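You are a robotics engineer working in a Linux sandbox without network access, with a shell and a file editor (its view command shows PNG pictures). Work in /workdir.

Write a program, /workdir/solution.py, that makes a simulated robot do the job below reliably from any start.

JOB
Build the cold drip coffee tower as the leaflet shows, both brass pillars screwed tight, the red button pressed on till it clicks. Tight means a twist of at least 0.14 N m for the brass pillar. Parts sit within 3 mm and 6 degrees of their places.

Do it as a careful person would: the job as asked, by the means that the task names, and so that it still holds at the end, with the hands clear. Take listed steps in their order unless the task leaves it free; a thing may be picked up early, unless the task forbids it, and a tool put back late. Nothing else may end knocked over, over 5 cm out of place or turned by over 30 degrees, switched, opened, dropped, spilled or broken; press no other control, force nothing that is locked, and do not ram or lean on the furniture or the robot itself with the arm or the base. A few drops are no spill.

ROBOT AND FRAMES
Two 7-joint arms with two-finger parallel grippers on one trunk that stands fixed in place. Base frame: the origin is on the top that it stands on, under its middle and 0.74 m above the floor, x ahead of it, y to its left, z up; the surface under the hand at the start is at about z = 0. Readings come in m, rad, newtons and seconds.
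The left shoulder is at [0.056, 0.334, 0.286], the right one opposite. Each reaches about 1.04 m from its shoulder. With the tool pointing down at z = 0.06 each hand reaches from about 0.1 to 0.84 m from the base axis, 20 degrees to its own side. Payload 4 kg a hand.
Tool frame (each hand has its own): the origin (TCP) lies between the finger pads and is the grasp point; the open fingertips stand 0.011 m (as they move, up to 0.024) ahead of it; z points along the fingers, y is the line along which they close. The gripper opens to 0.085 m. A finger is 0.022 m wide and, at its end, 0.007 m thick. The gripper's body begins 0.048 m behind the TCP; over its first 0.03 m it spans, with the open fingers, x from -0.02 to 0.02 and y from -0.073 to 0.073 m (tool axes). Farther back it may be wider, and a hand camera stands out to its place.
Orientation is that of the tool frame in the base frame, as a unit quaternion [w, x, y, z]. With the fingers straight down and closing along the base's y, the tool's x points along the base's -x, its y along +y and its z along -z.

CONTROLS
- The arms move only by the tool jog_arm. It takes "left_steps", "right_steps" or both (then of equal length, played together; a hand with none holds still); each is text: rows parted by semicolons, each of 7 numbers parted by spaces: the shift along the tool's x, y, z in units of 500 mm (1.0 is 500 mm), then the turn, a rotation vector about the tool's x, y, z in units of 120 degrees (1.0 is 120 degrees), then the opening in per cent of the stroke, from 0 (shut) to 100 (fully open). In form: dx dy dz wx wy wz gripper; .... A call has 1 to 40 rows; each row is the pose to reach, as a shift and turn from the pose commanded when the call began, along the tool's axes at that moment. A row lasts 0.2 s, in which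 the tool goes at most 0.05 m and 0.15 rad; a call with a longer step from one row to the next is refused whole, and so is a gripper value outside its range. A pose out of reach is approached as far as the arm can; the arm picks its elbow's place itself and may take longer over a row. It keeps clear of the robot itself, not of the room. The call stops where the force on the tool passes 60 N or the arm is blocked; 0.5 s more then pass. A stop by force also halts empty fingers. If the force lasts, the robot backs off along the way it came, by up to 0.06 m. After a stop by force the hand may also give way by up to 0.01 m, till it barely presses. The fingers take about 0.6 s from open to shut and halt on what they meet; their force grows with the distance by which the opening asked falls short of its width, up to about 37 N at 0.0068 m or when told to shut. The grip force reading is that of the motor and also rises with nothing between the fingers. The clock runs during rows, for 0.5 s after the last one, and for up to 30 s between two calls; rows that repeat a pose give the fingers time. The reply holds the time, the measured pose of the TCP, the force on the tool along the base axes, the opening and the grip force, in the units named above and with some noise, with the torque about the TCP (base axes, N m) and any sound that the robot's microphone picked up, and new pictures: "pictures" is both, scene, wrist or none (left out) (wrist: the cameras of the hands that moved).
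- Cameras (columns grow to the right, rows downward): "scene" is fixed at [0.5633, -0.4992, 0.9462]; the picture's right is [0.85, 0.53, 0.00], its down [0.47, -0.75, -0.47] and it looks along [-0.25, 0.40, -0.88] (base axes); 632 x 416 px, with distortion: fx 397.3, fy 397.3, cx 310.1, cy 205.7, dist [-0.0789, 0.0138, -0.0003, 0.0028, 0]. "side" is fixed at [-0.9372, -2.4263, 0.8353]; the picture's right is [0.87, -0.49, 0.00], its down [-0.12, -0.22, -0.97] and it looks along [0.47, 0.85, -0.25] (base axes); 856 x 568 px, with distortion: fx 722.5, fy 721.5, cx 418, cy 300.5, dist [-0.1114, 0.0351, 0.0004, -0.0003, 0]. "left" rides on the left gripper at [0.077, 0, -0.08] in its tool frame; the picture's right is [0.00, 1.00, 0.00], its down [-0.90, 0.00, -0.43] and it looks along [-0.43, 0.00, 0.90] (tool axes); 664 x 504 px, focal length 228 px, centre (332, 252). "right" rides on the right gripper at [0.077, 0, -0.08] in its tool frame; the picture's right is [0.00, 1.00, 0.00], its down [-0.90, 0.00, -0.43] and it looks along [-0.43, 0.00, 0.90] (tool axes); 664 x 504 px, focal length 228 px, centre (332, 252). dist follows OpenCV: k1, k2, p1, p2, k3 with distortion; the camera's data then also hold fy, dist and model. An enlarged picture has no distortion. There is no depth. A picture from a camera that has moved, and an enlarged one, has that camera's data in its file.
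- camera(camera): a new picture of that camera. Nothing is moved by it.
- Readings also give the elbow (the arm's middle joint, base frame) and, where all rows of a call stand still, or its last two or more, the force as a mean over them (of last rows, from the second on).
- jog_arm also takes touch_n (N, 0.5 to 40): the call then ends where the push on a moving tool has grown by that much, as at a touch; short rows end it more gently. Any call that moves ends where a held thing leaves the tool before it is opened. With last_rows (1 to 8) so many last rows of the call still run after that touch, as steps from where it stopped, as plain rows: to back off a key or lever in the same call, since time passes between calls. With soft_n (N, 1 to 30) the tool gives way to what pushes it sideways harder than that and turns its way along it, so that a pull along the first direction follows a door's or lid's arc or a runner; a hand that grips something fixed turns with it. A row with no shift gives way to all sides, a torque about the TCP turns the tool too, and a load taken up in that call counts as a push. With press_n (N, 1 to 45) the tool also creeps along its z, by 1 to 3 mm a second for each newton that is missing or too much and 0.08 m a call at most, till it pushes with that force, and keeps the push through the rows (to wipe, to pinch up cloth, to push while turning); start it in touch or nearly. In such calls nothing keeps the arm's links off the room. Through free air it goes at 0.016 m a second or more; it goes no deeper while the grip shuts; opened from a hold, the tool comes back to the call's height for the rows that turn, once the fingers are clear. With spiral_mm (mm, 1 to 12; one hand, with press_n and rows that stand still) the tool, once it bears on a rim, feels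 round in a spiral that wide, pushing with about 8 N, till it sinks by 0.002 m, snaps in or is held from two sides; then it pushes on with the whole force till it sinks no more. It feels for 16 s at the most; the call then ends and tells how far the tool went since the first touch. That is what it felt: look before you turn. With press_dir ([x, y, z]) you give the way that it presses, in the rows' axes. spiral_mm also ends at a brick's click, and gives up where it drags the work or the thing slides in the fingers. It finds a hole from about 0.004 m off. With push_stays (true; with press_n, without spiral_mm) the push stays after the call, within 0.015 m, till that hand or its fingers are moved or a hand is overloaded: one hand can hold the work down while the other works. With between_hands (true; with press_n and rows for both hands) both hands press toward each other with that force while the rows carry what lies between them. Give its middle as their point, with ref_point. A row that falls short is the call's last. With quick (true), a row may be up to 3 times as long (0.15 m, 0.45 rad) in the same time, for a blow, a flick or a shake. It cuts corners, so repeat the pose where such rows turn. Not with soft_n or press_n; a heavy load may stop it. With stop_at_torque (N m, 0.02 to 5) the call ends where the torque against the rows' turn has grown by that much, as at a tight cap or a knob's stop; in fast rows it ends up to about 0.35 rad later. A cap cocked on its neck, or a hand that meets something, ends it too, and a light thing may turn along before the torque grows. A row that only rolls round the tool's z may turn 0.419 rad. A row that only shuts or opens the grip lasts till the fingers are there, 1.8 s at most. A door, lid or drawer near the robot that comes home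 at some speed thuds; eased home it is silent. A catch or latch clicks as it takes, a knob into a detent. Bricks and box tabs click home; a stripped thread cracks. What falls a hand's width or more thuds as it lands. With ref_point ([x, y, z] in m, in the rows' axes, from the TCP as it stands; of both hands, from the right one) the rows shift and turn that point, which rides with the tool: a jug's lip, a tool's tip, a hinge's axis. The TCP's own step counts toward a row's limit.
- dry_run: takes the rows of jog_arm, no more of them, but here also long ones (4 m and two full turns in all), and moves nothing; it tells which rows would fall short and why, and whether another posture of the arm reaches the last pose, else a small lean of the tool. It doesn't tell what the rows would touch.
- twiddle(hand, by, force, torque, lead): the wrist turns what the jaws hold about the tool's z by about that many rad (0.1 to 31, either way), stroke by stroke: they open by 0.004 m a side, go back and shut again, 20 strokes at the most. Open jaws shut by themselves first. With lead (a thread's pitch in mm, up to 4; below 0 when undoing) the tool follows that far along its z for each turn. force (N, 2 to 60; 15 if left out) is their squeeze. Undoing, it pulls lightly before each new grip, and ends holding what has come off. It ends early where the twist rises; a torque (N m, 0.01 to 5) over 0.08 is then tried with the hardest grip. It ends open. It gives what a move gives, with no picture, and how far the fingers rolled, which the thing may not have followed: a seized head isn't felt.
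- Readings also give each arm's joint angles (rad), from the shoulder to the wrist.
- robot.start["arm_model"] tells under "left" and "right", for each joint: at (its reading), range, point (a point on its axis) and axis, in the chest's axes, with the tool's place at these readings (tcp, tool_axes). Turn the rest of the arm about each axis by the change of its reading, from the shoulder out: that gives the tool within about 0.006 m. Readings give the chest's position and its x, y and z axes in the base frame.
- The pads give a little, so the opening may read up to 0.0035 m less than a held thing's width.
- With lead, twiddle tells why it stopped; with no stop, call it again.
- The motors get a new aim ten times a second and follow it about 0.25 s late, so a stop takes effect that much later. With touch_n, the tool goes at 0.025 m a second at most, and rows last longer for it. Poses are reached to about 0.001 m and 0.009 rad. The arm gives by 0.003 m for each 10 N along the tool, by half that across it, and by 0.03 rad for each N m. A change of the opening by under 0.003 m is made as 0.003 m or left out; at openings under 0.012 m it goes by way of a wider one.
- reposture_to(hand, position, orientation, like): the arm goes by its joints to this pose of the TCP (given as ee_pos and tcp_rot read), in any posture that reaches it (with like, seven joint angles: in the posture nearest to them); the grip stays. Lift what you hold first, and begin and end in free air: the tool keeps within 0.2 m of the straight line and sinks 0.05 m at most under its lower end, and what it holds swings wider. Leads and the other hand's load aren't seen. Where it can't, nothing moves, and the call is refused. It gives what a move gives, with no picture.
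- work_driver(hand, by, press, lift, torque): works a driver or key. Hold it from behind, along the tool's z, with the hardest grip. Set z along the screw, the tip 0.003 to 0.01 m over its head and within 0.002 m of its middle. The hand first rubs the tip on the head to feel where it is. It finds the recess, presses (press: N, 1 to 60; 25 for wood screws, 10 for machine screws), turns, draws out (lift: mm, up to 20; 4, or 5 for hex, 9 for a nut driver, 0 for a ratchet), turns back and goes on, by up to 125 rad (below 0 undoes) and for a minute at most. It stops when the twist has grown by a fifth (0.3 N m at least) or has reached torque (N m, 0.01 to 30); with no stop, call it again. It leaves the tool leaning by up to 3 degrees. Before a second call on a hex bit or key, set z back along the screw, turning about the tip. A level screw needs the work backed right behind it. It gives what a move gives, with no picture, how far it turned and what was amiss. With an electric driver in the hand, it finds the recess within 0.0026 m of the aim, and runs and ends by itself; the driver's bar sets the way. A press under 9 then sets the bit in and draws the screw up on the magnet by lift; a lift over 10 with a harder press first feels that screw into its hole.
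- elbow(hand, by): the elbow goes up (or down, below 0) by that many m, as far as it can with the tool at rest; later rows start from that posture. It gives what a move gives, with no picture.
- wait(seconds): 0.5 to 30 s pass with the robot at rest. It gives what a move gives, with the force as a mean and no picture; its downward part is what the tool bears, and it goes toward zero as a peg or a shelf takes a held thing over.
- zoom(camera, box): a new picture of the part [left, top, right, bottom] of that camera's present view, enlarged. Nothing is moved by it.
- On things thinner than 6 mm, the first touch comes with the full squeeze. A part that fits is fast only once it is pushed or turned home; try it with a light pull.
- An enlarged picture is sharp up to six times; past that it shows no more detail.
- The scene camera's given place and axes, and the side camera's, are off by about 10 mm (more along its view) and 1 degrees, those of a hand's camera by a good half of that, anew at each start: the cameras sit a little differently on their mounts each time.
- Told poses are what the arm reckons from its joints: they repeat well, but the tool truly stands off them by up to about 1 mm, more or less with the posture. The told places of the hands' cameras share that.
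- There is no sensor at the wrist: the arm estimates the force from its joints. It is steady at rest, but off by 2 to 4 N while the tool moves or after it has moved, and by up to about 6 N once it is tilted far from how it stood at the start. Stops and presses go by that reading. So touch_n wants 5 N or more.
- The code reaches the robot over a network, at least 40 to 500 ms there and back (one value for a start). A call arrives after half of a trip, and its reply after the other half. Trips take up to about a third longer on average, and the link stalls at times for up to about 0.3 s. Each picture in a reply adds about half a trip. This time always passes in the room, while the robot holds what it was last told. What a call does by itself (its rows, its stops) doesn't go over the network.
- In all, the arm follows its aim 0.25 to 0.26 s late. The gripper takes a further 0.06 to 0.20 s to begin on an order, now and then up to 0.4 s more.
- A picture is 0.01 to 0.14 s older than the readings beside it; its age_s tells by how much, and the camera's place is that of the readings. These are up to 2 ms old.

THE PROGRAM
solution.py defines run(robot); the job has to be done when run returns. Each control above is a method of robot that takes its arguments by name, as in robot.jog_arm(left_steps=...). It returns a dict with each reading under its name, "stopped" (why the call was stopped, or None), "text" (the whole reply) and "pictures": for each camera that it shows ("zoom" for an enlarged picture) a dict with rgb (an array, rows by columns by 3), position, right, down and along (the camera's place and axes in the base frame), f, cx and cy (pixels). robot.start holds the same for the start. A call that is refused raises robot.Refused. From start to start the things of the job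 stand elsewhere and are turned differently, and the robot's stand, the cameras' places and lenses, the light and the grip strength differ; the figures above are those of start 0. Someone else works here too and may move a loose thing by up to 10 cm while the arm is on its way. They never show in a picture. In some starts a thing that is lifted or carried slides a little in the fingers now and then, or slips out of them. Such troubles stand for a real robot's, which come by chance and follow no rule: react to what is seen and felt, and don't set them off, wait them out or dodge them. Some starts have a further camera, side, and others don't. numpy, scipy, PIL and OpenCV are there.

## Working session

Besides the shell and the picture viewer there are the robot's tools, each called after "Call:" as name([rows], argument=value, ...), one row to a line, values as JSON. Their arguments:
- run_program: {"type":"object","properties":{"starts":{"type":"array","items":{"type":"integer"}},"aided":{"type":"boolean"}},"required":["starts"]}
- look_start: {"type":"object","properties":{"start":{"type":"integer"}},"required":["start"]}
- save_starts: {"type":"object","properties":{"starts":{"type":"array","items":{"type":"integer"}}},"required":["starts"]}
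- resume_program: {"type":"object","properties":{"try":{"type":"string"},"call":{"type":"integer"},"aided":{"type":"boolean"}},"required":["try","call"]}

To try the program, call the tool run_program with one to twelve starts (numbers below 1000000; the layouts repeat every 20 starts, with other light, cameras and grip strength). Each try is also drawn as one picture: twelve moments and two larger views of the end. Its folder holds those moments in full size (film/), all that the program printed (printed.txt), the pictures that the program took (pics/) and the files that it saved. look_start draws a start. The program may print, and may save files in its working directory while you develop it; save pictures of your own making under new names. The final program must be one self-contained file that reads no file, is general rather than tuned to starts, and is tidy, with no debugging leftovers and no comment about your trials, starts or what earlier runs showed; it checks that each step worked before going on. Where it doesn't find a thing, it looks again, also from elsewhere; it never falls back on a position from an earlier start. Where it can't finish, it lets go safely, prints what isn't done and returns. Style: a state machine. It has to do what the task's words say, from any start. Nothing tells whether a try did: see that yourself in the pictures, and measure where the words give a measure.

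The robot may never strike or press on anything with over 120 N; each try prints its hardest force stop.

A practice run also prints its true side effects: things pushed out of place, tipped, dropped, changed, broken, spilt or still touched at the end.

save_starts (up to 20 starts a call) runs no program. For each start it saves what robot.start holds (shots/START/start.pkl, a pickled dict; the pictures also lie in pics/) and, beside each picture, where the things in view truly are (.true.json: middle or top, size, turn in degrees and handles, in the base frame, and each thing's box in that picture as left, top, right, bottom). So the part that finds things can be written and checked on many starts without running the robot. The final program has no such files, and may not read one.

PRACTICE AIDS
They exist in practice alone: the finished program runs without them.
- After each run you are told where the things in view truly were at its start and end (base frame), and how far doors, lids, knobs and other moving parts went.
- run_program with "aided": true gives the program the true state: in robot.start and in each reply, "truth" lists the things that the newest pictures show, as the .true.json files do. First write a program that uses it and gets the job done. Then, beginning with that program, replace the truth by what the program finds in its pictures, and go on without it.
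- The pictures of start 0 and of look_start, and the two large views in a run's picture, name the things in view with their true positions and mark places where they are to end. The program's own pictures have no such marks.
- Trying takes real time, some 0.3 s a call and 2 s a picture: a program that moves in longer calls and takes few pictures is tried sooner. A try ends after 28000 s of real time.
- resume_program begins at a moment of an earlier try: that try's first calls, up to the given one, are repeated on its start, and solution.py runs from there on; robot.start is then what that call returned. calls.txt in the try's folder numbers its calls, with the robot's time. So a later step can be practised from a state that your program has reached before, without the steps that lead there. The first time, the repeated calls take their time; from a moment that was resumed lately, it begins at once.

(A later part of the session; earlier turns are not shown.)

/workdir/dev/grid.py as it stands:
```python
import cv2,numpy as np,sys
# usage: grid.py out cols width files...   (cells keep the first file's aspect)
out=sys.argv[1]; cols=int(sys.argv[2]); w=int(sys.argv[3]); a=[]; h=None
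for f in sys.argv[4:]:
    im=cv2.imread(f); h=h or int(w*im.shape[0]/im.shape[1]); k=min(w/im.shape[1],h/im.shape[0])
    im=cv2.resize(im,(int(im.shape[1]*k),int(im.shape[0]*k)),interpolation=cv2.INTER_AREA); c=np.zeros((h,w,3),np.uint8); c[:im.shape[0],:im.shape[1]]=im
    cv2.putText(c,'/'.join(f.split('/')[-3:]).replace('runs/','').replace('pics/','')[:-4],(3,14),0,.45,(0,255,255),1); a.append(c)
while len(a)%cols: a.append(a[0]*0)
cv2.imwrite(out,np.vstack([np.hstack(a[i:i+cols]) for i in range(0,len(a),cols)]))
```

Call:
run_program(starts=[161,162,163,164,165,166,167,168,169,170])

```text
start 161: the program ran to its end; ended at 1027 s after 535 calls; force stops 0; side effects: none; picture: runs/036_start161/film.png
truly, at the start (base frame, m): drip tower base middle [0.234, 0.001, 0.061], turned -59.0 degrees; cork coaster middle [0.185, 0.171, 0.021], turned -93.0 degrees; glass carafe middle [0.366, -0.406, 0.036], turned 98.0 degrees; carafe collar middle [0.359, -0.161, 0.015], turned 116.0 degrees; walnut deck middle [0.259, 0.328, 0.02], turned -93.0 degrees; walnut deck middle [0.349, 0.323, 0.02], turned -93.0 degrees; pillar finial middle [0.296, 0.214, 0.019], turned -124.0 degrees; pillar finial middle [0.347, -0.064, 0.011], turned -91.0 degrees; amber coffee chamber middle [0.023, -0.111, 0.026], turned -158.0 degrees; stem filter middle [0.284, -0.24, 0.03], turned 29.0 degrees; drip spreader middle [0.456, -0.286, 0.007], turned 88.0 degrees; drip valve seat middle [0.348, -0.319, 0.028], turned -159.0 degrees; valve rod middle [0.315, -0.387, 0.05], turned -90.0 degrees; blue water tank middle [0.093, -0.428, 0.023], turned 117.0 degrees; tank lid middle [0.157, -0.331, 0.016], turned 65.0 degrees; brass pillar middle [0.347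, 0.202, 0.051], turned -93.0 degrees
truly, at the end (base frame, m): drip tower base middle [0.234, 0.001, 0.061], turned -60.0 degrees; cork coaster middle [0.234, 0.001, 0.022], turned -113.0 degrees; glass carafe middle [0.234, 0.001, 0.052], turned -163.0 degrees; carafe collar middle [0.235, 0.0, 0.081], turned 156.0 degrees; walnut deck middle [0.235, 0.002, 0.104], turned -60.0 degrees; walnut deck middle [0.234, 0.002, 0.178], turned 121.0 degrees; pillar finial middle [0.205, 0.051, 0.193], turned -163.0 degrees; pillar finial middle [0.263, -0.048, 0.193], turned -91.0 degrees; amber coffee chamber middle [0.234, 0.002, 0.12], turned -108.0 degrees; stem filter middle [0.234, 0.002, 0.12], turned 37.0 degrees; drip spreader middle [0.235, 0.002, 0.147], turned 139.0 degrees; drip valve seat middle [0.233, 0.002, 0.18], turned -100.0 degrees; valve rod middle [0.232, 0.002, 0.214], turned -11.0 degrees; blue water tank middle [0.233, 0.002, 0.209], turned -54.0 degrees; tank lid middle [0.233, 0.003, 0.236], turned 179.0 degrees; brass pillar middle [0.205, 0.051, 0.151], turned -135.0 degrees
lid, pick: the lid slipped out of the fingers
The tower is built.

start 162: the program ran to its end; ended at 1145 s after 544 calls; force stops 0; side effects: none; picture: runs/036_start162/film.png
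truly, at the start (base frame, m): drip tower base middle [0.189, 0.051, 0.061], turned 2.0 degrees; cork coaster middle [0.181, 0.209, 0.021], turned -89.0 degrees; glass carafe middle [0.083, -0.099, 0.028], turned -94.0 degrees; carafe collar middle [0.513, -0.304, 0.007], turned -132.0 degrees; walnut deck middle [0.242, 0.37, 0.02], turned -89.0 degrees; walnut deck middle [0.332, 0.373, 0.02], turned -89.0 degrees; pillar finial middle [0.265, 0.251, 0.019], turned -89.0 degrees; pillar finial middle [0.182, 0.384, 0.019], turned 156.0 degrees; amber coffee chamber middle [0.346, -0.012, 0.026], turned 117.0 degrees; stem filter middle [0.295, -0.187, 0.03], turned -90.0 degrees; drip spreader middle [0.363, -0.162, 0.015], turned 104.0 degrees; drip valve seat middle [0.259, -0.279, 0.028], turned 144.0 degrees; valve rod middle [0.315, -0.337, 0.05], turned -90.0 degrees; blue water tank middle [0.119, -0.22, 0.023], turned -158.0 degrees; tank lid middle [0.375, -0.381, 0.015], turned 101.0 degrees; brass pillar middle [0.34, 0.253, 0.051], turned -89.0 degrees
truly, at the end (base frame, m): drip tower base middle [0.188, 0.051, 0.061], turned 1.0 degrees; cork coaster middle [0.188, 0.051, 0.022], turned -139.0 degrees; glass carafe middle [0.188, 0.052, 0.052], turned -34.0 degrees; carafe collar middle [0.188, 0.052, 0.081], turned -52.0 degrees; walnut deck middle [0.188, 0.051, 0.104], turned -179.0 degrees; walnut deck middle [0.189, 0.051, 0.178], turned -179.0 degrees; pillar finial middle [0.13, 0.05, 0.193], turned 171.0 degrees; pillar finial middle [0.247, 0.052, 0.193], turned 46.0 degrees; amber coffee chamber middle [0.189, 0.052, 0.12], turned 147.0 degrees; stem filter middle [0.189, 0.052, 0.12], turned -44.0 degrees; drip spreader middle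 [0.189, 0.051, 0.147], turned 153.0 degrees; drip valve seat middle [0.188, 0.051, 0.18], turned -125.0 degrees; valve rod middle [0.188, 0.051, 0.214], turned -1.0 degrees; blue water tank middle [0.189, 0.051, 0.209], turned -148.0 degrees; tank lid middle [0.189, 0.051, 0.236], turned -134.0 degrees; brass pillar middle [0.246, 0.052, 0.151], turned -126.0 degrees
second pillar, pick: the pillar slipped out of the fingers
The tower is built.

start 163: the program ran to its end; ended at 883 s after 507 calls; force stops 0; side effects: none; picture: runs/036_start163/film.png
truly, at the start (base frame, m): drip tower base middle [0.29, 0.065, 0.061], turned -31.0 degrees; cork coaster middle [0.31, 0.21, 0.021], turned -90.0 degrees; glass carafe middle [0.258, -0.245, 0.034], turned 170.0 degrees; carafe collar middle [0.399, -0.098, 0.015], turned 39.0 degrees; walnut deck middle [0.375, 0.37, 0.02], turned -90.0 degrees; walnut deck middle [0.465, 0.37, 0.02], turned -90.0 degrees; pillar finial middle [0.395, 0.25, 0.019], turned -90.0 degrees; pillar finial middle [0.123, 0.171, 0.011], turned -97.0 degrees; amber coffee chamber middle [0.479, -0.308, 0.034], turned -156.0 degrees; stem filter middle [0.395, -0.187, 0.03], turned -90.0 degrees; drip spreader middle [0.458, 0.106, 0.007], turned 88.0 degrees; drip valve seat middle [0.216, -0.079, 0.02], turned 119.0 degrees; valve rod middle [0.415, -0.337, 0.05], turned -90.0 degrees; blue water tank middle [0.305, -0.37, 0.029], turned 114.0 degrees; tank lid middle [0.586, -0.225, 0.01], turned 59.0 degrees; brass pillar middle [0.47, 0.25, 0.051], turned -90.0 degrees
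truly, at the end (base frame, m): drip tower base middle [0.29, 0.065, 0.061], turned -31.0 degrees; cork coaster middle [0.29, 0.065, 0.022], turned -131.0 degrees; glass carafe middle [0.29, 0.066, 0.052], turned -160.0 degrees; carafe collar middle [0.29, 0.065, 0.081], turned 39.0 degrees; walnut deck middle [0.29, 0.065, 0.104], turned 148.0 degrees; walnut deck middle [0.29, 0.066, 0.178], turned 148.0 degrees; pillar finial middle [0.339, 0.035, 0.193], turned -160.0 degrees; pillar finial middle [0.24, 0.096, 0.193], turned -137.0 degrees; amber coffee chamber middle [0.289, 0.064, 0.12], turned -106.0 degrees; stem filter middle [0.289, 0.065, 0.12], turned -61.0 degrees; drip spreader middle [0.29, 0.063, 0.147], turned 28.0 degrees; drip valve seat middle [0.29, 0.066, 0.18], turned 120.0 degrees; valve rod middle [0.29, 0.065, 0.214], turned -27.0 degrees; blue water tank middle [0.289, 0.066, 0.209], turned -127.0 degrees; tank lid middle [0.29, 0.066, 0.236], turned 86.0 degrees; brass pillar middle [0.241, 0.096, 0.151], turned -125.0 degrees
The tower is built.

start 164: the program ran to its end; ended at 914 s after 508 calls; force stops 0; side effects: none; picture: runs/036_start164/film.png
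truly, at the start (base frame, m): drip tower base middle [0.208, 0.102, 0.061], turned 20.0 degrees; cork coaster middle [0.21, 0.26, 0.021], turned -90.0 degrees; glass carafe middle [0.132, -0.016, 0.028], turned 172.0 degrees; carafe collar middle [0.338, -0.024, 0.015], turned -28.0 degrees; walnut deck middle [0.275, 0.42, 0.02], turned -90.0 degrees; walnut deck middle [0.365, 0.42, 0.02], turned -90.0 degrees; pillar finial middle [0.295, 0.3, 0.019], turned -90.0 degrees; pillar finial middle [0.442, 0.435, 0.011], turned 69.0 degrees; amber coffee chamber middle [0.216, -0.407, 0.026], turned -122.0 degrees; stem filter middle [0.27, -0.193, 0.03], turned 107.0 degrees; drip spreader middle [0.553, -0.266, 0.007], turned 168.0 degrees; drip valve seat middle [0.359, -0.222, 0.028], turned -46.0 degrees; valve rod middle [0.315, -0.287, 0.05], turned -90.0 degrees; blue water tank middle [0.2, -0.14, 0.031], turned 162.0 degrees; tank lid middle [0.354, 0.161, 0.01], turned -164.0 degrees; brass pillar middle [0.37, 0.3, 0.051], turned -90.0 degrees
truly, at the end (base frame, m): drip tower base middle [0.208, 0.102, 0.061], turned 20.0 degrees; cork coaster middle [0.21, 0.102, 0.022], turned -140.0 degrees; glass carafe middle [0.209, 0.103, 0.052], turned -168.0 degrees; carafe collar middle [0.21, 0.102, 0.081], turned 0.0 degrees; walnut deck middle [0.209, 0.102, 0.104], turned -160.0 degrees; walnut deck middle [0.209, 0.101, 0.178], turned -160.0 degrees; pillar finial middle [0.154, 0.082, 0.193], turned 164.0 degrees; pillar finial middle [0.263, 0.121, 0.193], turned 19.0 degrees; amber coffee chamber middle [0.21, 0.102, 0.12], turned 99.0 degrees; stem filter middle [0.21, 0.101, 0.12], turned 148.0 degrees; drip spreader middle [0.21, 0.101,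 0.147], turned -132.0 degrees; drip valve seat middle [0.21, 0.102, 0.18], turned -26.0 degrees; valve rod middle [0.21, 0.103, 0.214], turned -20.0 degrees; blue water tank middle [0.21, 0.102, 0.209], turned 172.0 degrees; tank lid middle [0.21, 0.102, 0.236], turned 155.0 degrees; brass pillar middle [0.263, 0.121, 0.151], turned -96.0 degrees
The tower is built.

start 165: the program ran to its end; ended at 900 s after 519 calls; force stops 0; side effects: none; picture: runs/036_start165/film.png
truly, at the start (base frame, m): drip tower base middle [0.29, 0.088, 0.061], turned -15.0 degrees; cork coaster middle [0.31, 0.21, 0.021], turned -90.0 degrees; glass carafe middle [0.272, -0.056, 0.033], turned 63.0 degrees; carafe collar middle [0.356, -0.02, 0.007], turned -60.0 degrees; walnut deck middle [0.375, 0.37, 0.02], turned -90.0 degrees; walnut deck middle [0.465, 0.37, 0.02], turned -90.0 degrees; pillar finial middle [0.4, 0.26, 0.019], turned 5.0 degrees; pillar finial middle [0.486, 0.104, 0.011], turned -58.0 degrees; amber coffee chamber middle [0.245, -0.405, 0.026], turned -89.0 degrees; stem filter middle [0.404, -0.231, 0.03], turned 85.0 degrees; drip spreader middle [0.479, -0.347, 0.015], turned -104.0 degrees; drip valve seat middle [0.195, -0.156, 0.02], turned 115.0 degrees; valve rod middle [0.415, -0.337, 0.05], turned -90.0 degrees; blue water tank middle [0.342, -0.313, 0.031], turned -113.0 degrees; tank lid middle [0.454, -0.006, 0.01], turned -129.0 degrees; brass pillar middle [0.47, 0.25, 0.051], turned -90.0 degrees
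truly, at the end (base frame, m): drip tower base middle [0.29, 0.088, 0.061], turned -15.0 degrees; cork coaster middle [0.29, 0.088, 0.022], turned -100.0 degrees; glass carafe middle [0.291, 0.089, 0.052], turned 78.0 degrees; carafe collar middle [0.292, 0.088, 0.081], turned 10.0 degrees; walnut deck middle [0.29, 0.088, 0.104], turned 165.0 degrees; walnut deck middle [0.29, 0.088, 0.178], turned 165.0 degrees; pillar finial middle [0.234, 0.103, 0.193], turned -20.0 degrees; pillar finial middle [0.346, 0.073, 0.193], turned -48.0 degrees; amber coffee chamber middle [0.29, 0.088, 0.12], turned 61.0 degrees; stem filter middle [0.29, 0.089, 0.12], turned 165.0 degrees; drip spreader middle [0.291, 0.087, 0.147], turned 36.0 degrees; drip valve seat middle [0.29, 0.088, 0.18], turned 134.0 degrees; valve rod middle [0.289, 0.088, 0.214], turned 1.0 degrees; blue water tank middle [0.29, 0.088, 0.209], turned -12.0 degrees; tank lid middle [0.29, 0.088, 0.236], turned -90.0 degrees; brass pillar middle [0.234, 0.103, 0.151], turned -136.0 degrees
The tower is built.

start 166: the program ran to its end; ended at 969 s after 506 calls; force stops 0; side effects: none; picture: runs/036_start166/film.png
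truly, at the start (base frame, m): drip tower base middle [0.282, 0.109, 0.061], turned -24.0 degrees; cork coaster middle [0.26, 0.26, 0.021], turned -90.0 degrees; glass carafe middle [0.109, 0.205, 0.028], turned 137.0 degrees; carafe collar middle [0.243, -0.122, 0.015], turned -107.0 degrees; walnut deck middle [0.325, 0.42, 0.02], turned -90.0 degrees; walnut deck middle [0.415, 0.42, 0.02], turned -90.0 degrees; pillar finial middle [0.343, 0.319, 0.019], turned 12.0 degrees; pillar finial middle [0.269, 0.354, 0.019], turned 179.0 degrees; amber coffee chamber middle [0.276, -0.252, 0.034], turned 78.0 degrees; stem filter middle [0.325, -0.169, 0.03], turned 75.0 degrees; drip spreader middle [0.553, -0.191, 0.007], turned 42.0 degrees; drip valve seat middle [0.081, -0.138, 0.02], turned -43.0 degrees; valve rod middle [0.365, -0.287, 0.05], turned -90.0 degrees; blue water tank middle [0.291, -0.368, 0.023], turned -92.0 degrees; tank lid middle [0.452, -0.313, 0.015], turned 129.0 degrees; brass pillar middle [0.42, 0.3, 0.051], turned -90.0 degrees
truly, at the end (base frame, m): drip tower base middle [0.282, 0.109, 0.061], turned -24.0 degrees; cork coaster middle [0.283, 0.109, 0.022], turned -90.0 degrees; glass carafe middle [0.283, 0.11, 0.052], turned 107.0 degrees; carafe collar middle [0.283, 0.11, 0.081], turned -86.0 degrees; walnut deck middle [0.283, 0.109, 0.104], turned 155.0 degrees; walnut deck middle [0.283, 0.108, 0.178], turned 156.0 degrees; pillar finial middle [0.335, 0.086, 0.193], turned -79.0 degrees; pillar finial middle [0.23, 0.133, 0.193], turned 169.0 degrees; amber coffee chamber middle [0.283, 0.109, 0.12], turned 179.0 degrees; stem filter middle [0.283, 0.109, 0.12], turned 102.0 degrees; drip spreader middle [0.283, 0.109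, 0.147], turned 112.0 degrees; drip valve seat middle [0.283, 0.108, 0.18], turned -123.0 degrees; valve rod middle [0.283, 0.108, 0.214], turned -40.0 degrees; blue water tank middle [0.283, 0.108, 0.209], turned -12.0 degrees; tank lid middle [0.283, 0.109, 0.236], turned -161.0 degrees; brass pillar middle [0.229, 0.133, 0.151], turned -134.0 degrees
carafe, approach: the right arm stopped: it fell short
The tower is built.

start 167: the program ran to its end; ended at 1034 s after 502 calls; force stops 0; side effects: none; picture: runs/036_start167/film.png
truly, at the start (base frame, m): drip tower base middle [0.317, 0.058, 0.061], turned -96.0 degrees; cork coaster middle [0.288, 0.213, 0.021], turned -92.0 degrees; glass carafe middle [0.395, -0.082, 0.036], turned -166.0 degrees; carafe collar middle [0.47, -0.32, 0.015], turned -14.0 degrees; walnut deck middle [0.36, 0.371, 0.02], turned -92.0 degrees; walnut deck middle [0.449, 0.367, 0.02], turned -92.0 degrees; pillar finial middle [0.375, 0.25, 0.019], turned -92.0 degrees; pillar finial middle [0.234, 0.016, 0.011], turned -157.0 degrees; amber coffee chamber middle [0.455, -0.243, 0.034], turned -13.0 degrees; stem filter middle [0.378, -0.23, 0.03], turned -151.0 degrees; drip spreader middle [0.472, -0.11, 0.015], turned -90.0 degrees; drip valve seat middle [0.581, -0.29, 0.02], turned -27.0 degrees; valve rod middle [0.415, -0.337, 0.05], turned -90.0 degrees; blue water tank middle [0.194, -0.246, 0.023], turned 173.0 degrees; tank lid middle [0.395, -0.47, 0.01], turned 89.0 degrees; brass pillar middle [0.45, 0.247, 0.051], turned -92.0 degrees
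truly, at the end (base frame, m): drip tower base middle [0.317, 0.058, 0.061], turned -96.0 degrees; cork coaster middle [0.316, 0.058, 0.022], turned -93.0 degrees; glass carafe middle [0.316, 0.059, 0.052], turned 173.0 degrees; carafe collar middle [0.316, 0.06, 0.081], turned 44.0 degrees; walnut deck middle [0.317, 0.057, 0.104], turned -96.0 degrees; walnut deck middle [0.317, 0.057, 0.178], turned -95.0 degrees; pillar finial middle [0.323, 0.116, 0.193], turned -111.0 degrees; pillar finial middle [0.311, 0.0, 0.193], turned -87.0 degrees; amber coffee chamber middle [0.317, 0.057, 0.12], turned -3.0 degrees; stem filter middle [0.317, 0.057, 0.12], turned -115.0 degrees; drip spreader middle [0.317, 0.057, 0.147], turned -100.0 degrees; drip valve seat middle [0.317, 0.057, 0.18], turned 23.0 degrees; valve rod middle [0.317, 0.057, 0.214], turned -30.0 degrees; blue water tank middle [0.317, 0.058, 0.209], turned 104.0 degrees; tank lid middle [0.317, 0.058, 0.236], turned 118.0 degrees; brass pillar middle [0.323, 0.115, 0.151], turned -127.0 degrees
The tower is built.

start 168: the program ran to its end; ended at 1088 s after 547 calls; force stops 0; side effects: none; picture: runs/036_start168/film.png
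truly, at the start (base frame, m): drip tower base middle [0.238, 0.03, 0.061], turned 4.0 degrees; cork coaster middle [0.26, 0.21, 0.021], turned -90.0 degrees; glass carafe middle [0.38, -0.025, 0.028], turned 114.0 degrees; carafe collar middle [0.235, -0.101, 0.015], turned 175.0 degrees; walnut deck middle [0.325, 0.37, 0.02], turned -90.0 degrees; walnut deck middle [0.415, 0.37, 0.02], turned -90.0 degrees; pillar finial middle [0.37, 0.265, 0.019], turned -70.0 degrees; pillar finial middle [0.542, 0.388, 0.011], turned -110.0 degrees; amber coffee chamber middle [0.271, -0.435, 0.026], turned 72.0 degrees; stem filter middle [0.345, -0.187, 0.03], turned -90.0 degrees; drip spreader middle [0.275, -0.193, 0.015], turned -112.0 degrees; drip valve seat middle [0.173, -0.269, 0.02], turned -173.0 degrees; valve rod middle [0.365, -0.337, 0.05], turned -90.0 degrees; blue water tank middle [0.097, -0.062, 0.023], turned 27.0 degrees; tank lid middle [0.542, -0.324, 0.01], turned 145.0 degrees; brass pillar middle [0.42, 0.25, 0.051], turned -90.0 degrees
truly, at the end (base frame, m): drip tower base middle [0.238, 0.03, 0.061], turned 4.0 degrees; cork coaster middle [0.238, 0.031, 0.022], turned 173.0 degrees; glass carafe middle [0.239, 0.032, 0.052], turned 104.0 degrees; carafe collar middle [0.238, 0.031, 0.081], turned -137.0 degrees; walnut deck middle [0.238, 0.03, 0.104], turned -177.0 degrees; walnut deck middle [0.238, 0.03, 0.178], turned -177.0 degrees; pillar finial middle [0.18, 0.026, 0.193], turned -110.0 degrees; pillar finial middle [0.296, 0.033, 0.193], turned -159.0 degrees; amber coffee chamber middle [0.237, 0.029, 0.12], turned -117.0 degrees; stem filter middle [0.238, 0.029, 0.12], turned -59.0 degrees; drip spreader middle [0.238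, 0.029, 0.147], turned -12.0 degrees; drip valve seat middle [0.238, 0.029, 0.18], turned -154.0 degrees; valve rod middle [0.238, 0.029, 0.214], turned 10.0 degrees; blue water tank middle [0.237, 0.029, 0.209], turned 62.0 degrees; tank lid middle [0.238, 0.028, 0.236], turned -115.0 degrees; brass pillar middle [0.296, 0.033, 0.151], turned -132.0 degrees
coaster, carry: the coaster slipped out of the fingers
carafe, pick: it doesn't show from just before the fingers
The tower is built.

start 169: the program ran to its end; ended at 912 s after 493 calls; force stops 0; side effects: none; picture: runs/036_start169/film.png
truly, at the start (base frame, m): drip tower base middle [0.324, 0.043, 0.061], turned -6.0 degrees; cork coaster middle [0.294, 0.223, 0.021], turned -92.0 degrees; glass carafe middle [0.377, -0.079, 0.036], turned -9.0 degrees; carafe collar middle [0.457, 0.129, 0.007], turned 72.0 degrees; walnut deck middle [0.364, 0.381, 0.02], turned -92.0 degrees; walnut deck middle [0.454, 0.378, 0.02], turned -92.0 degrees; pillar finial middle [0.409, 0.264, 0.019], turned -20.0 degrees; pillar finial middle [0.261, -0.04, 0.011], turned 58.0 degrees; amber coffee chamber middle [0.31, -0.195, 0.034], turned -90.0 degrees; stem filter middle [0.395, -0.187, 0.03], turned -90.0 degrees; drip spreader middle [0.301, -0.119, 0.015], turned -178.0 degrees; drip valve seat middle [0.109, -0.111, 0.02], turned 77.0 degrees; valve rod middle [0.415, -0.337, 0.05], turned -90.0 degrees; blue water tank middle [0.465, -0.428, 0.023], turned 115.0 degrees; tank lid middle [0.506, -0.311, 0.017], turned 56.0 degrees; brass pillar middle [0.455, 0.258, 0.051], turned -92.0 degrees
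truly, at the end (base frame, m): drip tower base middle [0.323, 0.043, 0.061], turned -7.0 degrees; cork coaster middle [0.324, 0.043, 0.022], turned -2.0 degrees; glass carafe middle [0.324, 0.043, 0.052], turned 41.0 degrees; carafe collar middle [0.324, 0.043, 0.081], turned 52.0 degrees; walnut deck middle [0.324, 0.043, 0.104], turned 173.0 degrees; walnut deck middle [0.324, 0.043, 0.178], turned 173.0 degrees; pillar finial middle [0.266, 0.05, 0.193], turned -39.0 degrees; pillar finial middle [0.381, 0.037, 0.193], turned 87.0 degrees; amber coffee chamber middle [0.324, 0.044, 0.12], turned -30.0 degrees; stem filter middle [0.324, 0.044, 0.12], turned -50.0 degrees; drip spreader middle [0.324, 0.044, 0.147], turned -178.0 degrees; drip valve seat middle [0.324, 0.043, 0.18], turned 28.0 degrees; valve rod middle [0.324, 0.043, 0.214], turned -38.0 degrees; blue water tank middle [0.324, 0.043, 0.209], turned -175.0 degrees; tank lid middle [0.324, 0.043, 0.236], turned 106.0 degrees; brass pillar middle [0.266, 0.05, 0.151], turned -133.0 degrees
The tower is built.

start 170: the program ran to its end; ended at 976 s after 511 calls; force stops 0; side effects: none; picture: runs/036_start170/film.png
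truly, at the start (base frame, m): drip tower base middle [0.234, 0.025, 0.061], turned 155.0 degrees; cork coaster middle [0.248, 0.172, 0.021], turned -83.0 degrees; glass carafe middle [0.072, -0.106, 0.028], turned -36.0 degrees; carafe collar middle [0.403, -0.308, 0.015], turned 133.0 degrees; walnut deck middle [0.292, 0.339, 0.02], turned -83.0 degrees; walnut deck middle [0.381, 0.35, 0.02], turned -83.0 degrees; pillar finial middle [0.289, 0.24, 0.019], turned -83.0 degrees; pillar finial middle [0.378, 0.08, 0.011], turned -108.0 degrees; amber coffee chamber middle [0.384, -0.09, 0.026], turned -19.0 degrees; stem filter middle [0.345, -0.237, 0.03], turned -90.0 degrees; drip spreader middle [0.422, -0.503, 0.007], turned 126.0 degrees; drip valve seat middle [0.297, -0.328, 0.028], turned 123.0 degrees; valve rod middle [0.365, -0.387, 0.05], turned -90.0 degrees; blue water tank middle [0.283, -0.48, 0.023], turned -99.0 degrees; tank lid middle [0.224, -0.11, 0.015], turned 157.0 degrees; brass pillar middle [0.401, 0.232, 0.051], turned -83.0 degrees
truly, at the end (base frame, m): drip tower base middle [0.234, 0.025, 0.061], turned 155.0 degrees; cork coaster middle [0.235, 0.024, 0.022], turned -93.0 degrees; glass carafe middle [0.235, 0.025, 0.052], turned 4.0 degrees; carafe collar middle [0.235, 0.024, 0.081], turned -118.0 degrees; walnut deck middle [0.234, 0.025, 0.104], turned 155.0 degrees; walnut deck middle [0.234, 0.025, 0.178], turned 155.0 degrees; pillar finial middle [0.181, 0.049, 0.193], turned -104.0 degrees; pillar finial middle [0.287, 0.001, 0.193], turned -98.0 degrees; amber coffee chamber middle [0.235, 0.025, 0.12], turned -18.0 degrees; stem filter middle [0.235, 0.026, 0.12], turned -40.0 degrees; drip spreader middle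 [0.235, 0.024, 0.147], turned -145.0 degrees; drip valve seat middle [0.233, 0.026, 0.18], turned 163.0 degrees; valve rod middle [0.233, 0.025, 0.214], turned -11.0 degrees; blue water tank middle [0.233, 0.026, 0.209], turned 11.0 degrees; tank lid middle [0.233, 0.025, 0.236], turned 148.0 degrees; brass pillar middle [0.181, 0.05, 0.151], turned -137.0 degrees
The tower is built.
```

```bash
cd /workdir; python3 dev/grid.py /tmp/g.png 5 320 $(for s in 161 162 163 164 165 166 167 168 169 170; do ls runs/036_start$s/pics/*.png | sort -V | tail -1; done); sed -n 50,80p runs/036_start166/calls.txt | cut -c1-200; grep -l "fell short" runs/0[23]*/log.txt; cat runs/036_start166/printed.txt
```

```text
50 95.7 s jog_arm
51 96.8 s jog_arm
52 98.7 s jog_arm
53 99.8 s jog_arm
54 100.0 s zoom
55 100.2 s zoom
56 110.3 s jog_arm
57 120.6 s jog_arm
58 122.7 s jog_arm
59 123.5 s jog_arm
60 124.4 s jog_arm
61 135.2 s jog_arm
62 135.3 s camera
63 135.6 s zoom
64 137.3 s jog_arm
65 137.4 s zoom
66 138.6 s jog_arm
67 141.4 s jog_arm
68 143.2 s jog_arm
69 144.5 s jog_arm
70 144.7 s zoom
71 148.5 s jog_arm
72 148.7 s zoom
73 149.1 s zoom
74 149.4 s zoom
75 150.6 s jog_arm
76 156.3 s jog_arm
77 156.5 s zoom
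78 156.8 s zoom
79 158.4 s jog_arm
80 159.3 s jog_arm
runs/023_start71/log.txt
runs/026_start84/log.txt
runs/031_start122/log.txt
carafe, approach: the right arm stopped: it fell short
The tower is built.
```

View /tmp/g.png

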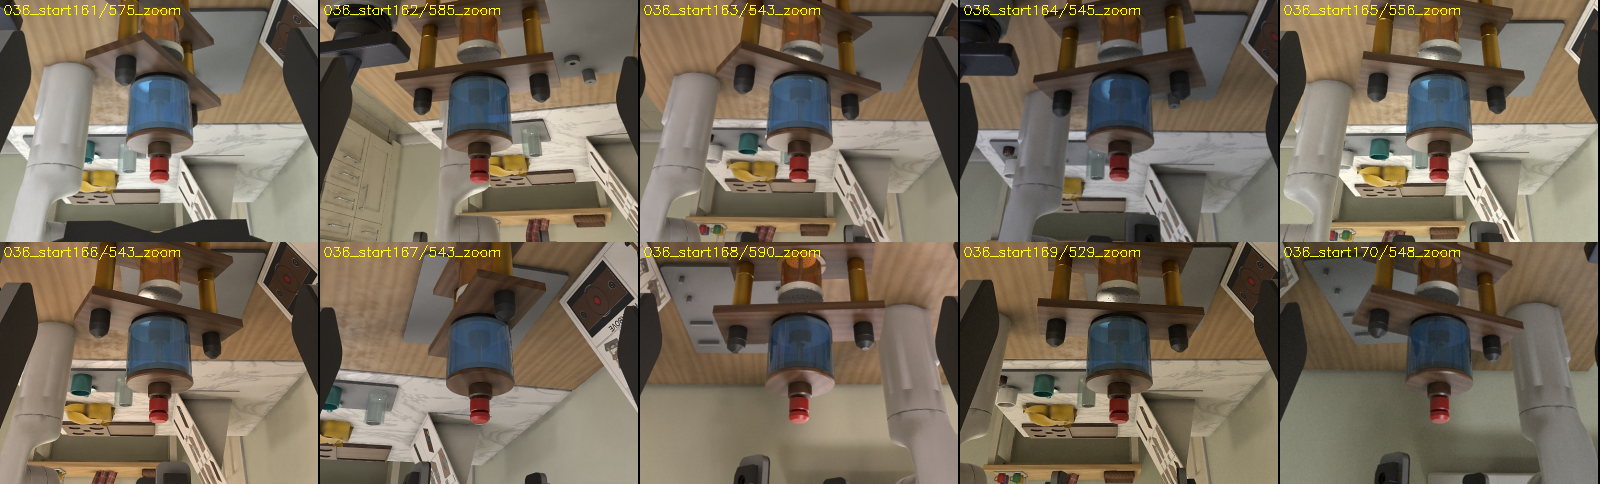

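View /workdir/runs/036_start166/film.png

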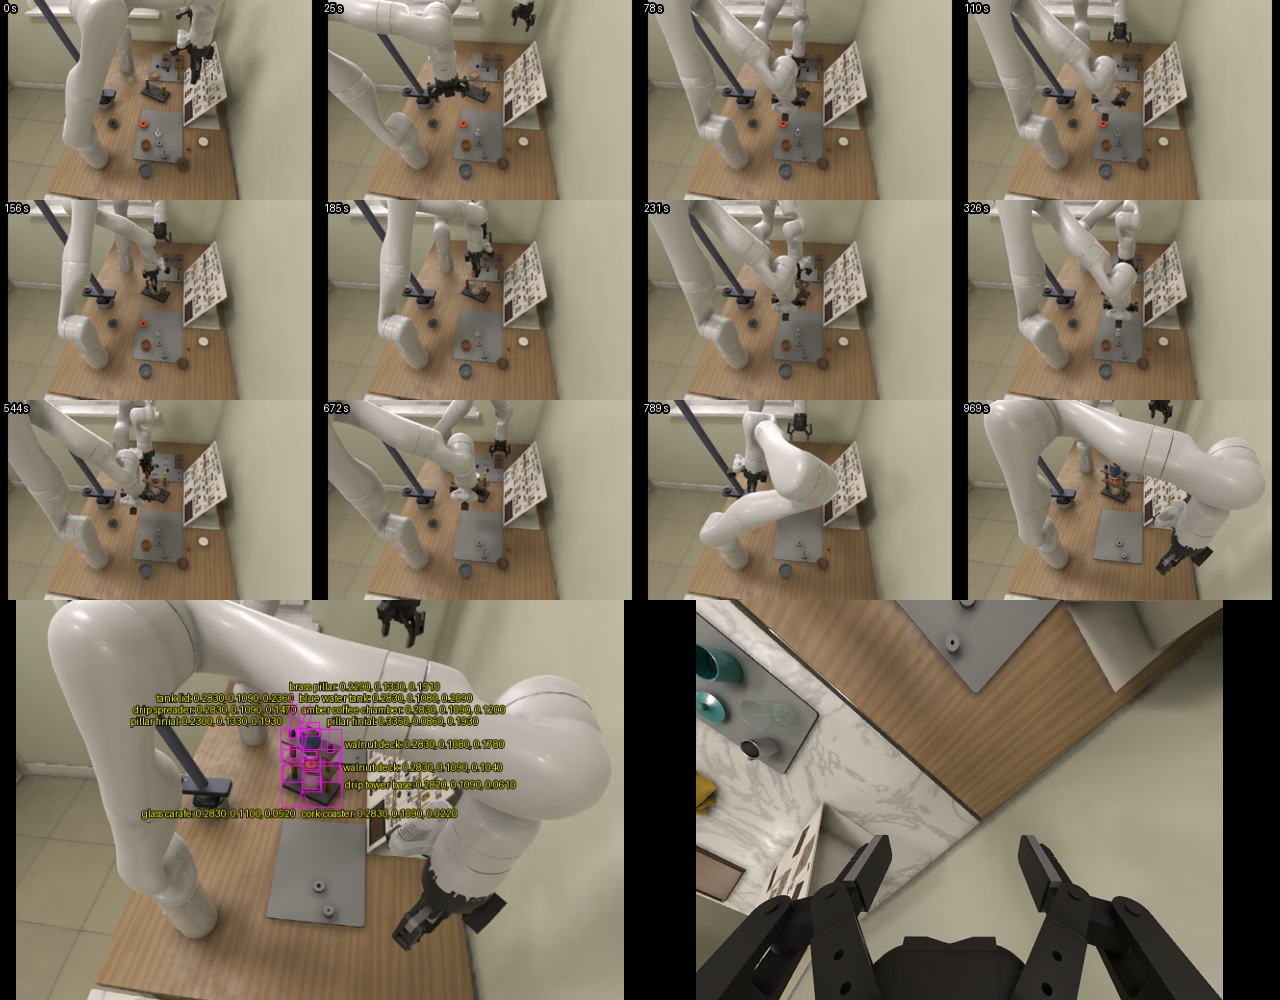

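```bash
cd /workdir; cmp solution.py dev/solution_036_clean.py && echo same; wc -l solution.py; python3 -m py_compile solution.py && echo ok; grep -nE "open\(|imwrite|pickle|truth|\.save\(|np\.load|start [0-9]+|trial|debug" solution.py | head -20; ls
```

```text
same
2416 solution.py
ok
__pycache__
dev
pics
runs
shots
solution.py
src
start0
```

```bash
cd /workdir; sed -n 1,60p solution.py; echo ......; grep -nE "^\s*(import|from) " solution.py; echo ......; grep -niE "\b(run|runs|try|tries|tried|starts|earlier|seen in|practice|observed|todo|fixme|hack|s[0-9]{2,3})\b" solution.py | grep -vE "^\S+\s*try:" | head -40; echo ......; grep -n "print(" solution.py; python3 -m pyflakes solution.py 2>&1 | head
```

```text
"""Builds the cold drip coffee tower, part by part in the order of its leaflet.

The hands' cameras find the parts by their colours and by fitting their shapes to the edges in the pictures.
For each part a state machine (Builder, at the end of the file) chooses an arm and a grip, looks again, picks
the part up, measures its mate and how it sits in the fingers, sets it in by touch, screws or presses it home
where it needs that, and looks whether it is in its place. What was moved or has slipped is sought anew.

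Lengths are in metres and angles in radians, unless a table says otherwise; poses are in the base frame.
"""

import copy
import enum
import functools
import itertools
from typing import NamedTuple

import cv2
import numpy as np
from scipy.spatial import ConvexHull, cKDTree
from scipy.spatial.transform import Rotation

MM = 1e-3
EX, EY, UP = np.eye(3)
POINTING_DOWN = np.diag([-1.0, 1.0, -1.0])


# ------------------------------------------------------------------ geometry

def unit(v):
    v = np.asarray(v, float)
    return v / np.maximum(norm(v), 1e-12)[..., None]


def norm(v):
    return np.sqrt(np.einsum("...i,...i", v, v))


def turn(vector):
    """The rotation matrix (or matrices) of a rotation vector."""
    return Rotation.from_rotvec(vector).as_matrix()


def turn_vector(matrix):
    return Rotation.from_matrix(matrix).as_rotvec()


def wrap(angle, period=2 * np.pi):
    return (angle + period / 2) % period - period / 2


def angle_between(a, b):
    return float(np.arccos(np.clip(unit(a) @ unit(b), -1, 1)))


def shortest_turn(a, b):
    """The least rotation that takes direction a to direction b."""
    across = np.cross(a, b)
    if norm(across) < 1e-9:
        across = np.cross(a, EX if abs(unit(a)[0]) < 0.9 else EY)
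    return turn(unit(across) * angle_between(a, b))
......
11:import copy
12:import enum
13:import functools
14:import itertools
15:from typing import NamedTuple
17:import cv2
18:import numpy as np
19:from scipy.spatial import ConvexHull, cKDTree
20:from scipy.spatial.transform import Rotation
......
295:    """A turned surface: its outline is a run of radius, height (mm) with the material on its left."""
300:        self.starts, self.runs = self.outline[:-1], np.diff(self.outline, axis=0)
301:        self.normals = unit(self.runs[:, ::-1] * [1, -1])
305:        for corner, before, after in zip(self.starts[1:], self.normals, self.normals[1:]):
314:        for start, run, normal in zip(self.starts, self.runs, self.normals):
315:            if normal[0] < 0.3 or norm(run) < 0.003:
320:                points = swept(start + spread(min(norm(run), 0.048), 0.003)[:, None] * run, angles) + self.at
321:                rows = np.broadcast_arrays(points, swept(unit(run), angles), *[swept(normal, angles)] * 2)
326:        for start, run, normal in zip(self.starts, self.runs, self.normals):
327:            for share in spread(norm(run), 0.005, least=int(norm(run) > 0.002)):
328:                place = start + share * run
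335:        (r, z), (dr, dz) = self.starts.T, self.runs.T
616:    offset, run = (tones - shade) / stray, (sheen - shade) / stray
617:    offset -= np.clip(offset @ run / (run @ run), 0, 1)[..., None] * run
1397:    """The spot that takes a part: on what an earlier step built, where on that (mm) and how far round it to look."""
1585:    """The stances to try. A part that lies on its side has more of them, and a long one is also taken by its foot.
1652:    """The ways to take the part that leave the hand room, the best first; those like an earlier miss come late."""
1668:        missed = sum(tried is arm and abs(plan.hold.R[:, 1] @ hold.R[:, 1]) > 0.9 for tried, plan in misses)
1981:        return likeliest((seen, evidence(seen, views, others)) for seen in found)
2048:        self.arm, self.step, self.tries, self.fastened, self.misses = right, None, 0, False, []
2051:    def run(self):
2052:        """Goes from state to state. Each going back counts as a try of the step in hand."""
2062:            self.tries += following.value <= state.value
2063:            state = State.FINISH if self.tries > TRIES_A_STEP and following is not State.DONE else following
2078:            self.tries += 4
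2080:        return State.SURVEY if set(missing) - {"leaflet", "ring"} and not self.tries else State.CHOOSE
2089:            self.step, self.tries, self.fastened, self.misses = step, 0, False, []
2098:        thing = self.lookout.find_anew(self.step.kind, self.part, 0.3 if self.tries < 5 else 0.22)
2100:            self.tries += 3
2115:        self.tries += 3
2126:        if not self.lookout.measure_part(arm, part) and self.tries < TRIES_A_STEP / 2:
2274:            return State.SET_DOWN if self.tries % 3 == 2 and arm.load.kind != "rod" else State.CARRY
2300:        """What speaks against a way of taking the part: an odd stance, a lesser goal, the far arm, earlier misses."""
2301:        missed = sum(0.2 + 0.3 * (plan.stance == stance) for tried, plan in self.misses if tried is arm)
2401:    """Whether a part is seen in the place that is meant for it, over its mate or on the tower's axis."""
2415:def run(robot):
2416:    Builder(robot).run()
......
2058:                print(f"{self.step.name if self.step else 'start'}, {state.name.lower()}: {trouble}")
2286:        print("Not done: " + ", ".join(left) if left else "The tower is built.")
python3.13: No module named pyflakes
```

```bash
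cd /workdir; tail -n 130 solution.py
```

```text
        if self.arm.load:
            try:
                self.set_down()
            except Trouble:
                self.arm.lower(0.025, 0.005)
                self.let_go(TRAVEL_HEIGHT)
        for arm in self.arms:
            self.lookout.park(arm)
        return State.DONE

    # ................................................................ helpers

    def effort(self, arm, stance, goal):
        """What speaks against a way of taking the part: an odd stance, a lesser goal, the far arm, earlier misses."""
        missed = sum(0.2 + 0.3 * (plan.stance == stance) for tried, plan in self.misses if tried is arm)
        inward = (self.seat.p - self.part.middle) @ arm.outward
        odd = abs(stance.lean) + 25 * abs(stance.along) + 6 * (stance.gap == SNUG)
        return odd + goal.value + 0.55 * inward + missed

    def places(self, arm, load, goal):
        """The poses in which the part, held as that load, would be at a goal.

        A fallen filter need only be set on the edge of its disc: it tips upright from there.
        """
        if goal is Goal.TOWER:
            return [self.seat]
        free, fallen = free_places(self.scene, arm, self.part), self.part.pose.tilt > ON_ITS_SIDE and load.shape.round
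        if goal is Goal.STANDING:
            return [tipped(load, place, SELF_RIGHTING) if fallen and load.kind == "filter" else upright(place)
                    for place in free if load.kind != "rod"]
        return [tipped(load, place, min(load.shape.fallen_tilts(), key=lambda tilt: abs(tilt - np.pi / 2)))
                for place in free if fallen]

    def can_take(self, arm, stance, goal):
        """Whether the hand, in that stance, could take the part and bring it to the goal."""
        room = self.scene.room(arm, self.part, alone=True)
        plans = grips(room, self.part, stance, self.misses)
        if not plans:
            return False
        load, floor = Thing(self.step.kind, plans[0].hold.inverse()), self.lowest_tips() * (goal is Goal.TOWER)
        return (any(placings(room, load, place, floor) for place in self.places(arm, load, goal)[:3])
                and self.way_to_part(arm, plans, alone=True))

    def reach_over(self, arm, stance):
        """Brings the hand over the part, if a way is free once the other hand watches the tower or is parked."""
        scene, lookout = self.scene, self.lookout
        for make_way, spot in ((lookout.watch, np.mean(scene.spots(self.step), axis=0)), (lookout.park, self.part.middle)):
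            make_way(arm.other, spot)
            plans = grips(scene.room(arm, self.part), self.part, stance, self.misses)
            found = self.way_to_part(arm, plans)
            if found:
                self.arm, self.plan = arm, plans[found[0]]
                arm.travel(found[1], self.plan.opening)
                return True
        return False

    def way_to_part(self, arm, plans, alone=False):
        goals = [(lookout_over(self.part, plan.hold), plan.opening, [grasp, picked_up(self.part, grasp)])
                 for plan in plans for grasp in [self.part.pose * plan.hold]]
        return self.scene.room(arm, alone=alone).route(goals)

    def way_to_tower(self):
        """Chooses how the hand is to stand at the part's place. Returns the rows that lead near it, if any do."""
        arm, room, goals = self.arm, self.scene.room(self.arm), []
        for hand in placings(room, arm.load, self.seat, self.lowest_tips()):
            over = hand.lifted(self.scene.top + 0.01 + arm.slack - min(self.seat.p[2], hand_corners(hand, 0)[:, 2].min()))
            ahead, beside = unit(np.cross(over.R[:, 1], UP)), over.R[:, 1]
            plain = self.part.shape.round and over.R[2, 0] < 0.85
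            asides = [0.06 * ahead] if plain else [0.03 * ahead + side * beside for side in (0.06, -0.06)]
            goals += [(over.moved(aside), arm.opening, [over, hand]) for aside in asides
                      if room.gap(over.moved(aside), arm.opening, arm.load) > 0.008]
        found = room.route(goals)
        if found:
            self.placing = goals[found[0]][2][-1] * arm.load.pose
        return found and found[1]

    def hand_for(self, place):
        """The pose of the hand that has its load at a place, turned about its axis as was planned."""
        spin = wrap(self.placing.yaw - place.yaw)
        if not self.part.shape.round:
            spin = np.pi * round(spin / np.pi)
        return place.turned(UP * spin) * self.arm.load.pose.inverse()

    def lowest_tips(self):
        """How low the finger tips may go: they don't fit into the chamber with the filter."""
        return self.scene.tower["chamber"].top + 1.5 * MM if self.step.kind == "filter" else 0.0

    def feed(self, place, beyond):
        """Lowers the load to a place, or up to so much farther until it bears. Where it bears too soon, and not
        because it has slid in the fingers, the hand feels for the way in."""
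        def early():
            return arm.pose.p[2] - self.hand_for(place).p[2] - 0.2 * abs(arm.slid)

        arm = self.arm
        for _ in range(2):
            if not arm.lower(self.hand_for(place).p[2] - beyond) or early() < 1.5 * MM:
                return
            self.lookout.measure_load(arm)
            if early() < 1.5 * MM:
                return
            arm.jog([arm.aim] * 3, press_n=10, spiral_mm=3, press_dir=[float(x) for x in -arm.aim.R[2]])
            if early() < 3.5 * MM:
                return
        raise Trouble(f"it stays {early() / MM:.0f} mm above its place")

    def let_go(self, height):
        """Opens the fingers a little and lifts the hand until all of it is above a height."""
        arm = self.arm
        arm.load = None
        arm.grip(GRIPS[self.step.kind].width * MM + LET_GO)
        arm.go(arm.aim.lifted(max(0, height - hand_corners(arm.aim, arm.opening)[:, 2].min())), step=0.02)


def sits(seen, meant, platform):
    """Whether a part is seen in the place that is meant for it, over its mate or on the tower's axis."""
    aside = min(norm((seen.middle - other.middle)[:2]) for other in (meant, platform))
    above = (seen.middle - meant.middle)[2]
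    return (aside < (2.2 if seen.kind == "coaster" else 3) * MM and seen.pose.tilt < 0.09
            and -5 * MM < above < (5 if seen.kind == "rod" else 2.7) * MM)


def settled(seen, meant):
    """The pose to note for a part in its place: as it is seen where it has play, else as it is meant."""
    if seen.kind in ("pillar", "finial"):
        return meant.pose
    return Pose([*seen.pose.p[:2], meant.pose.p[2]], seen.pose.R if seen.kind == "rod" else meant.pose.R)


def run(robot):
    Builder(robot).run()
```

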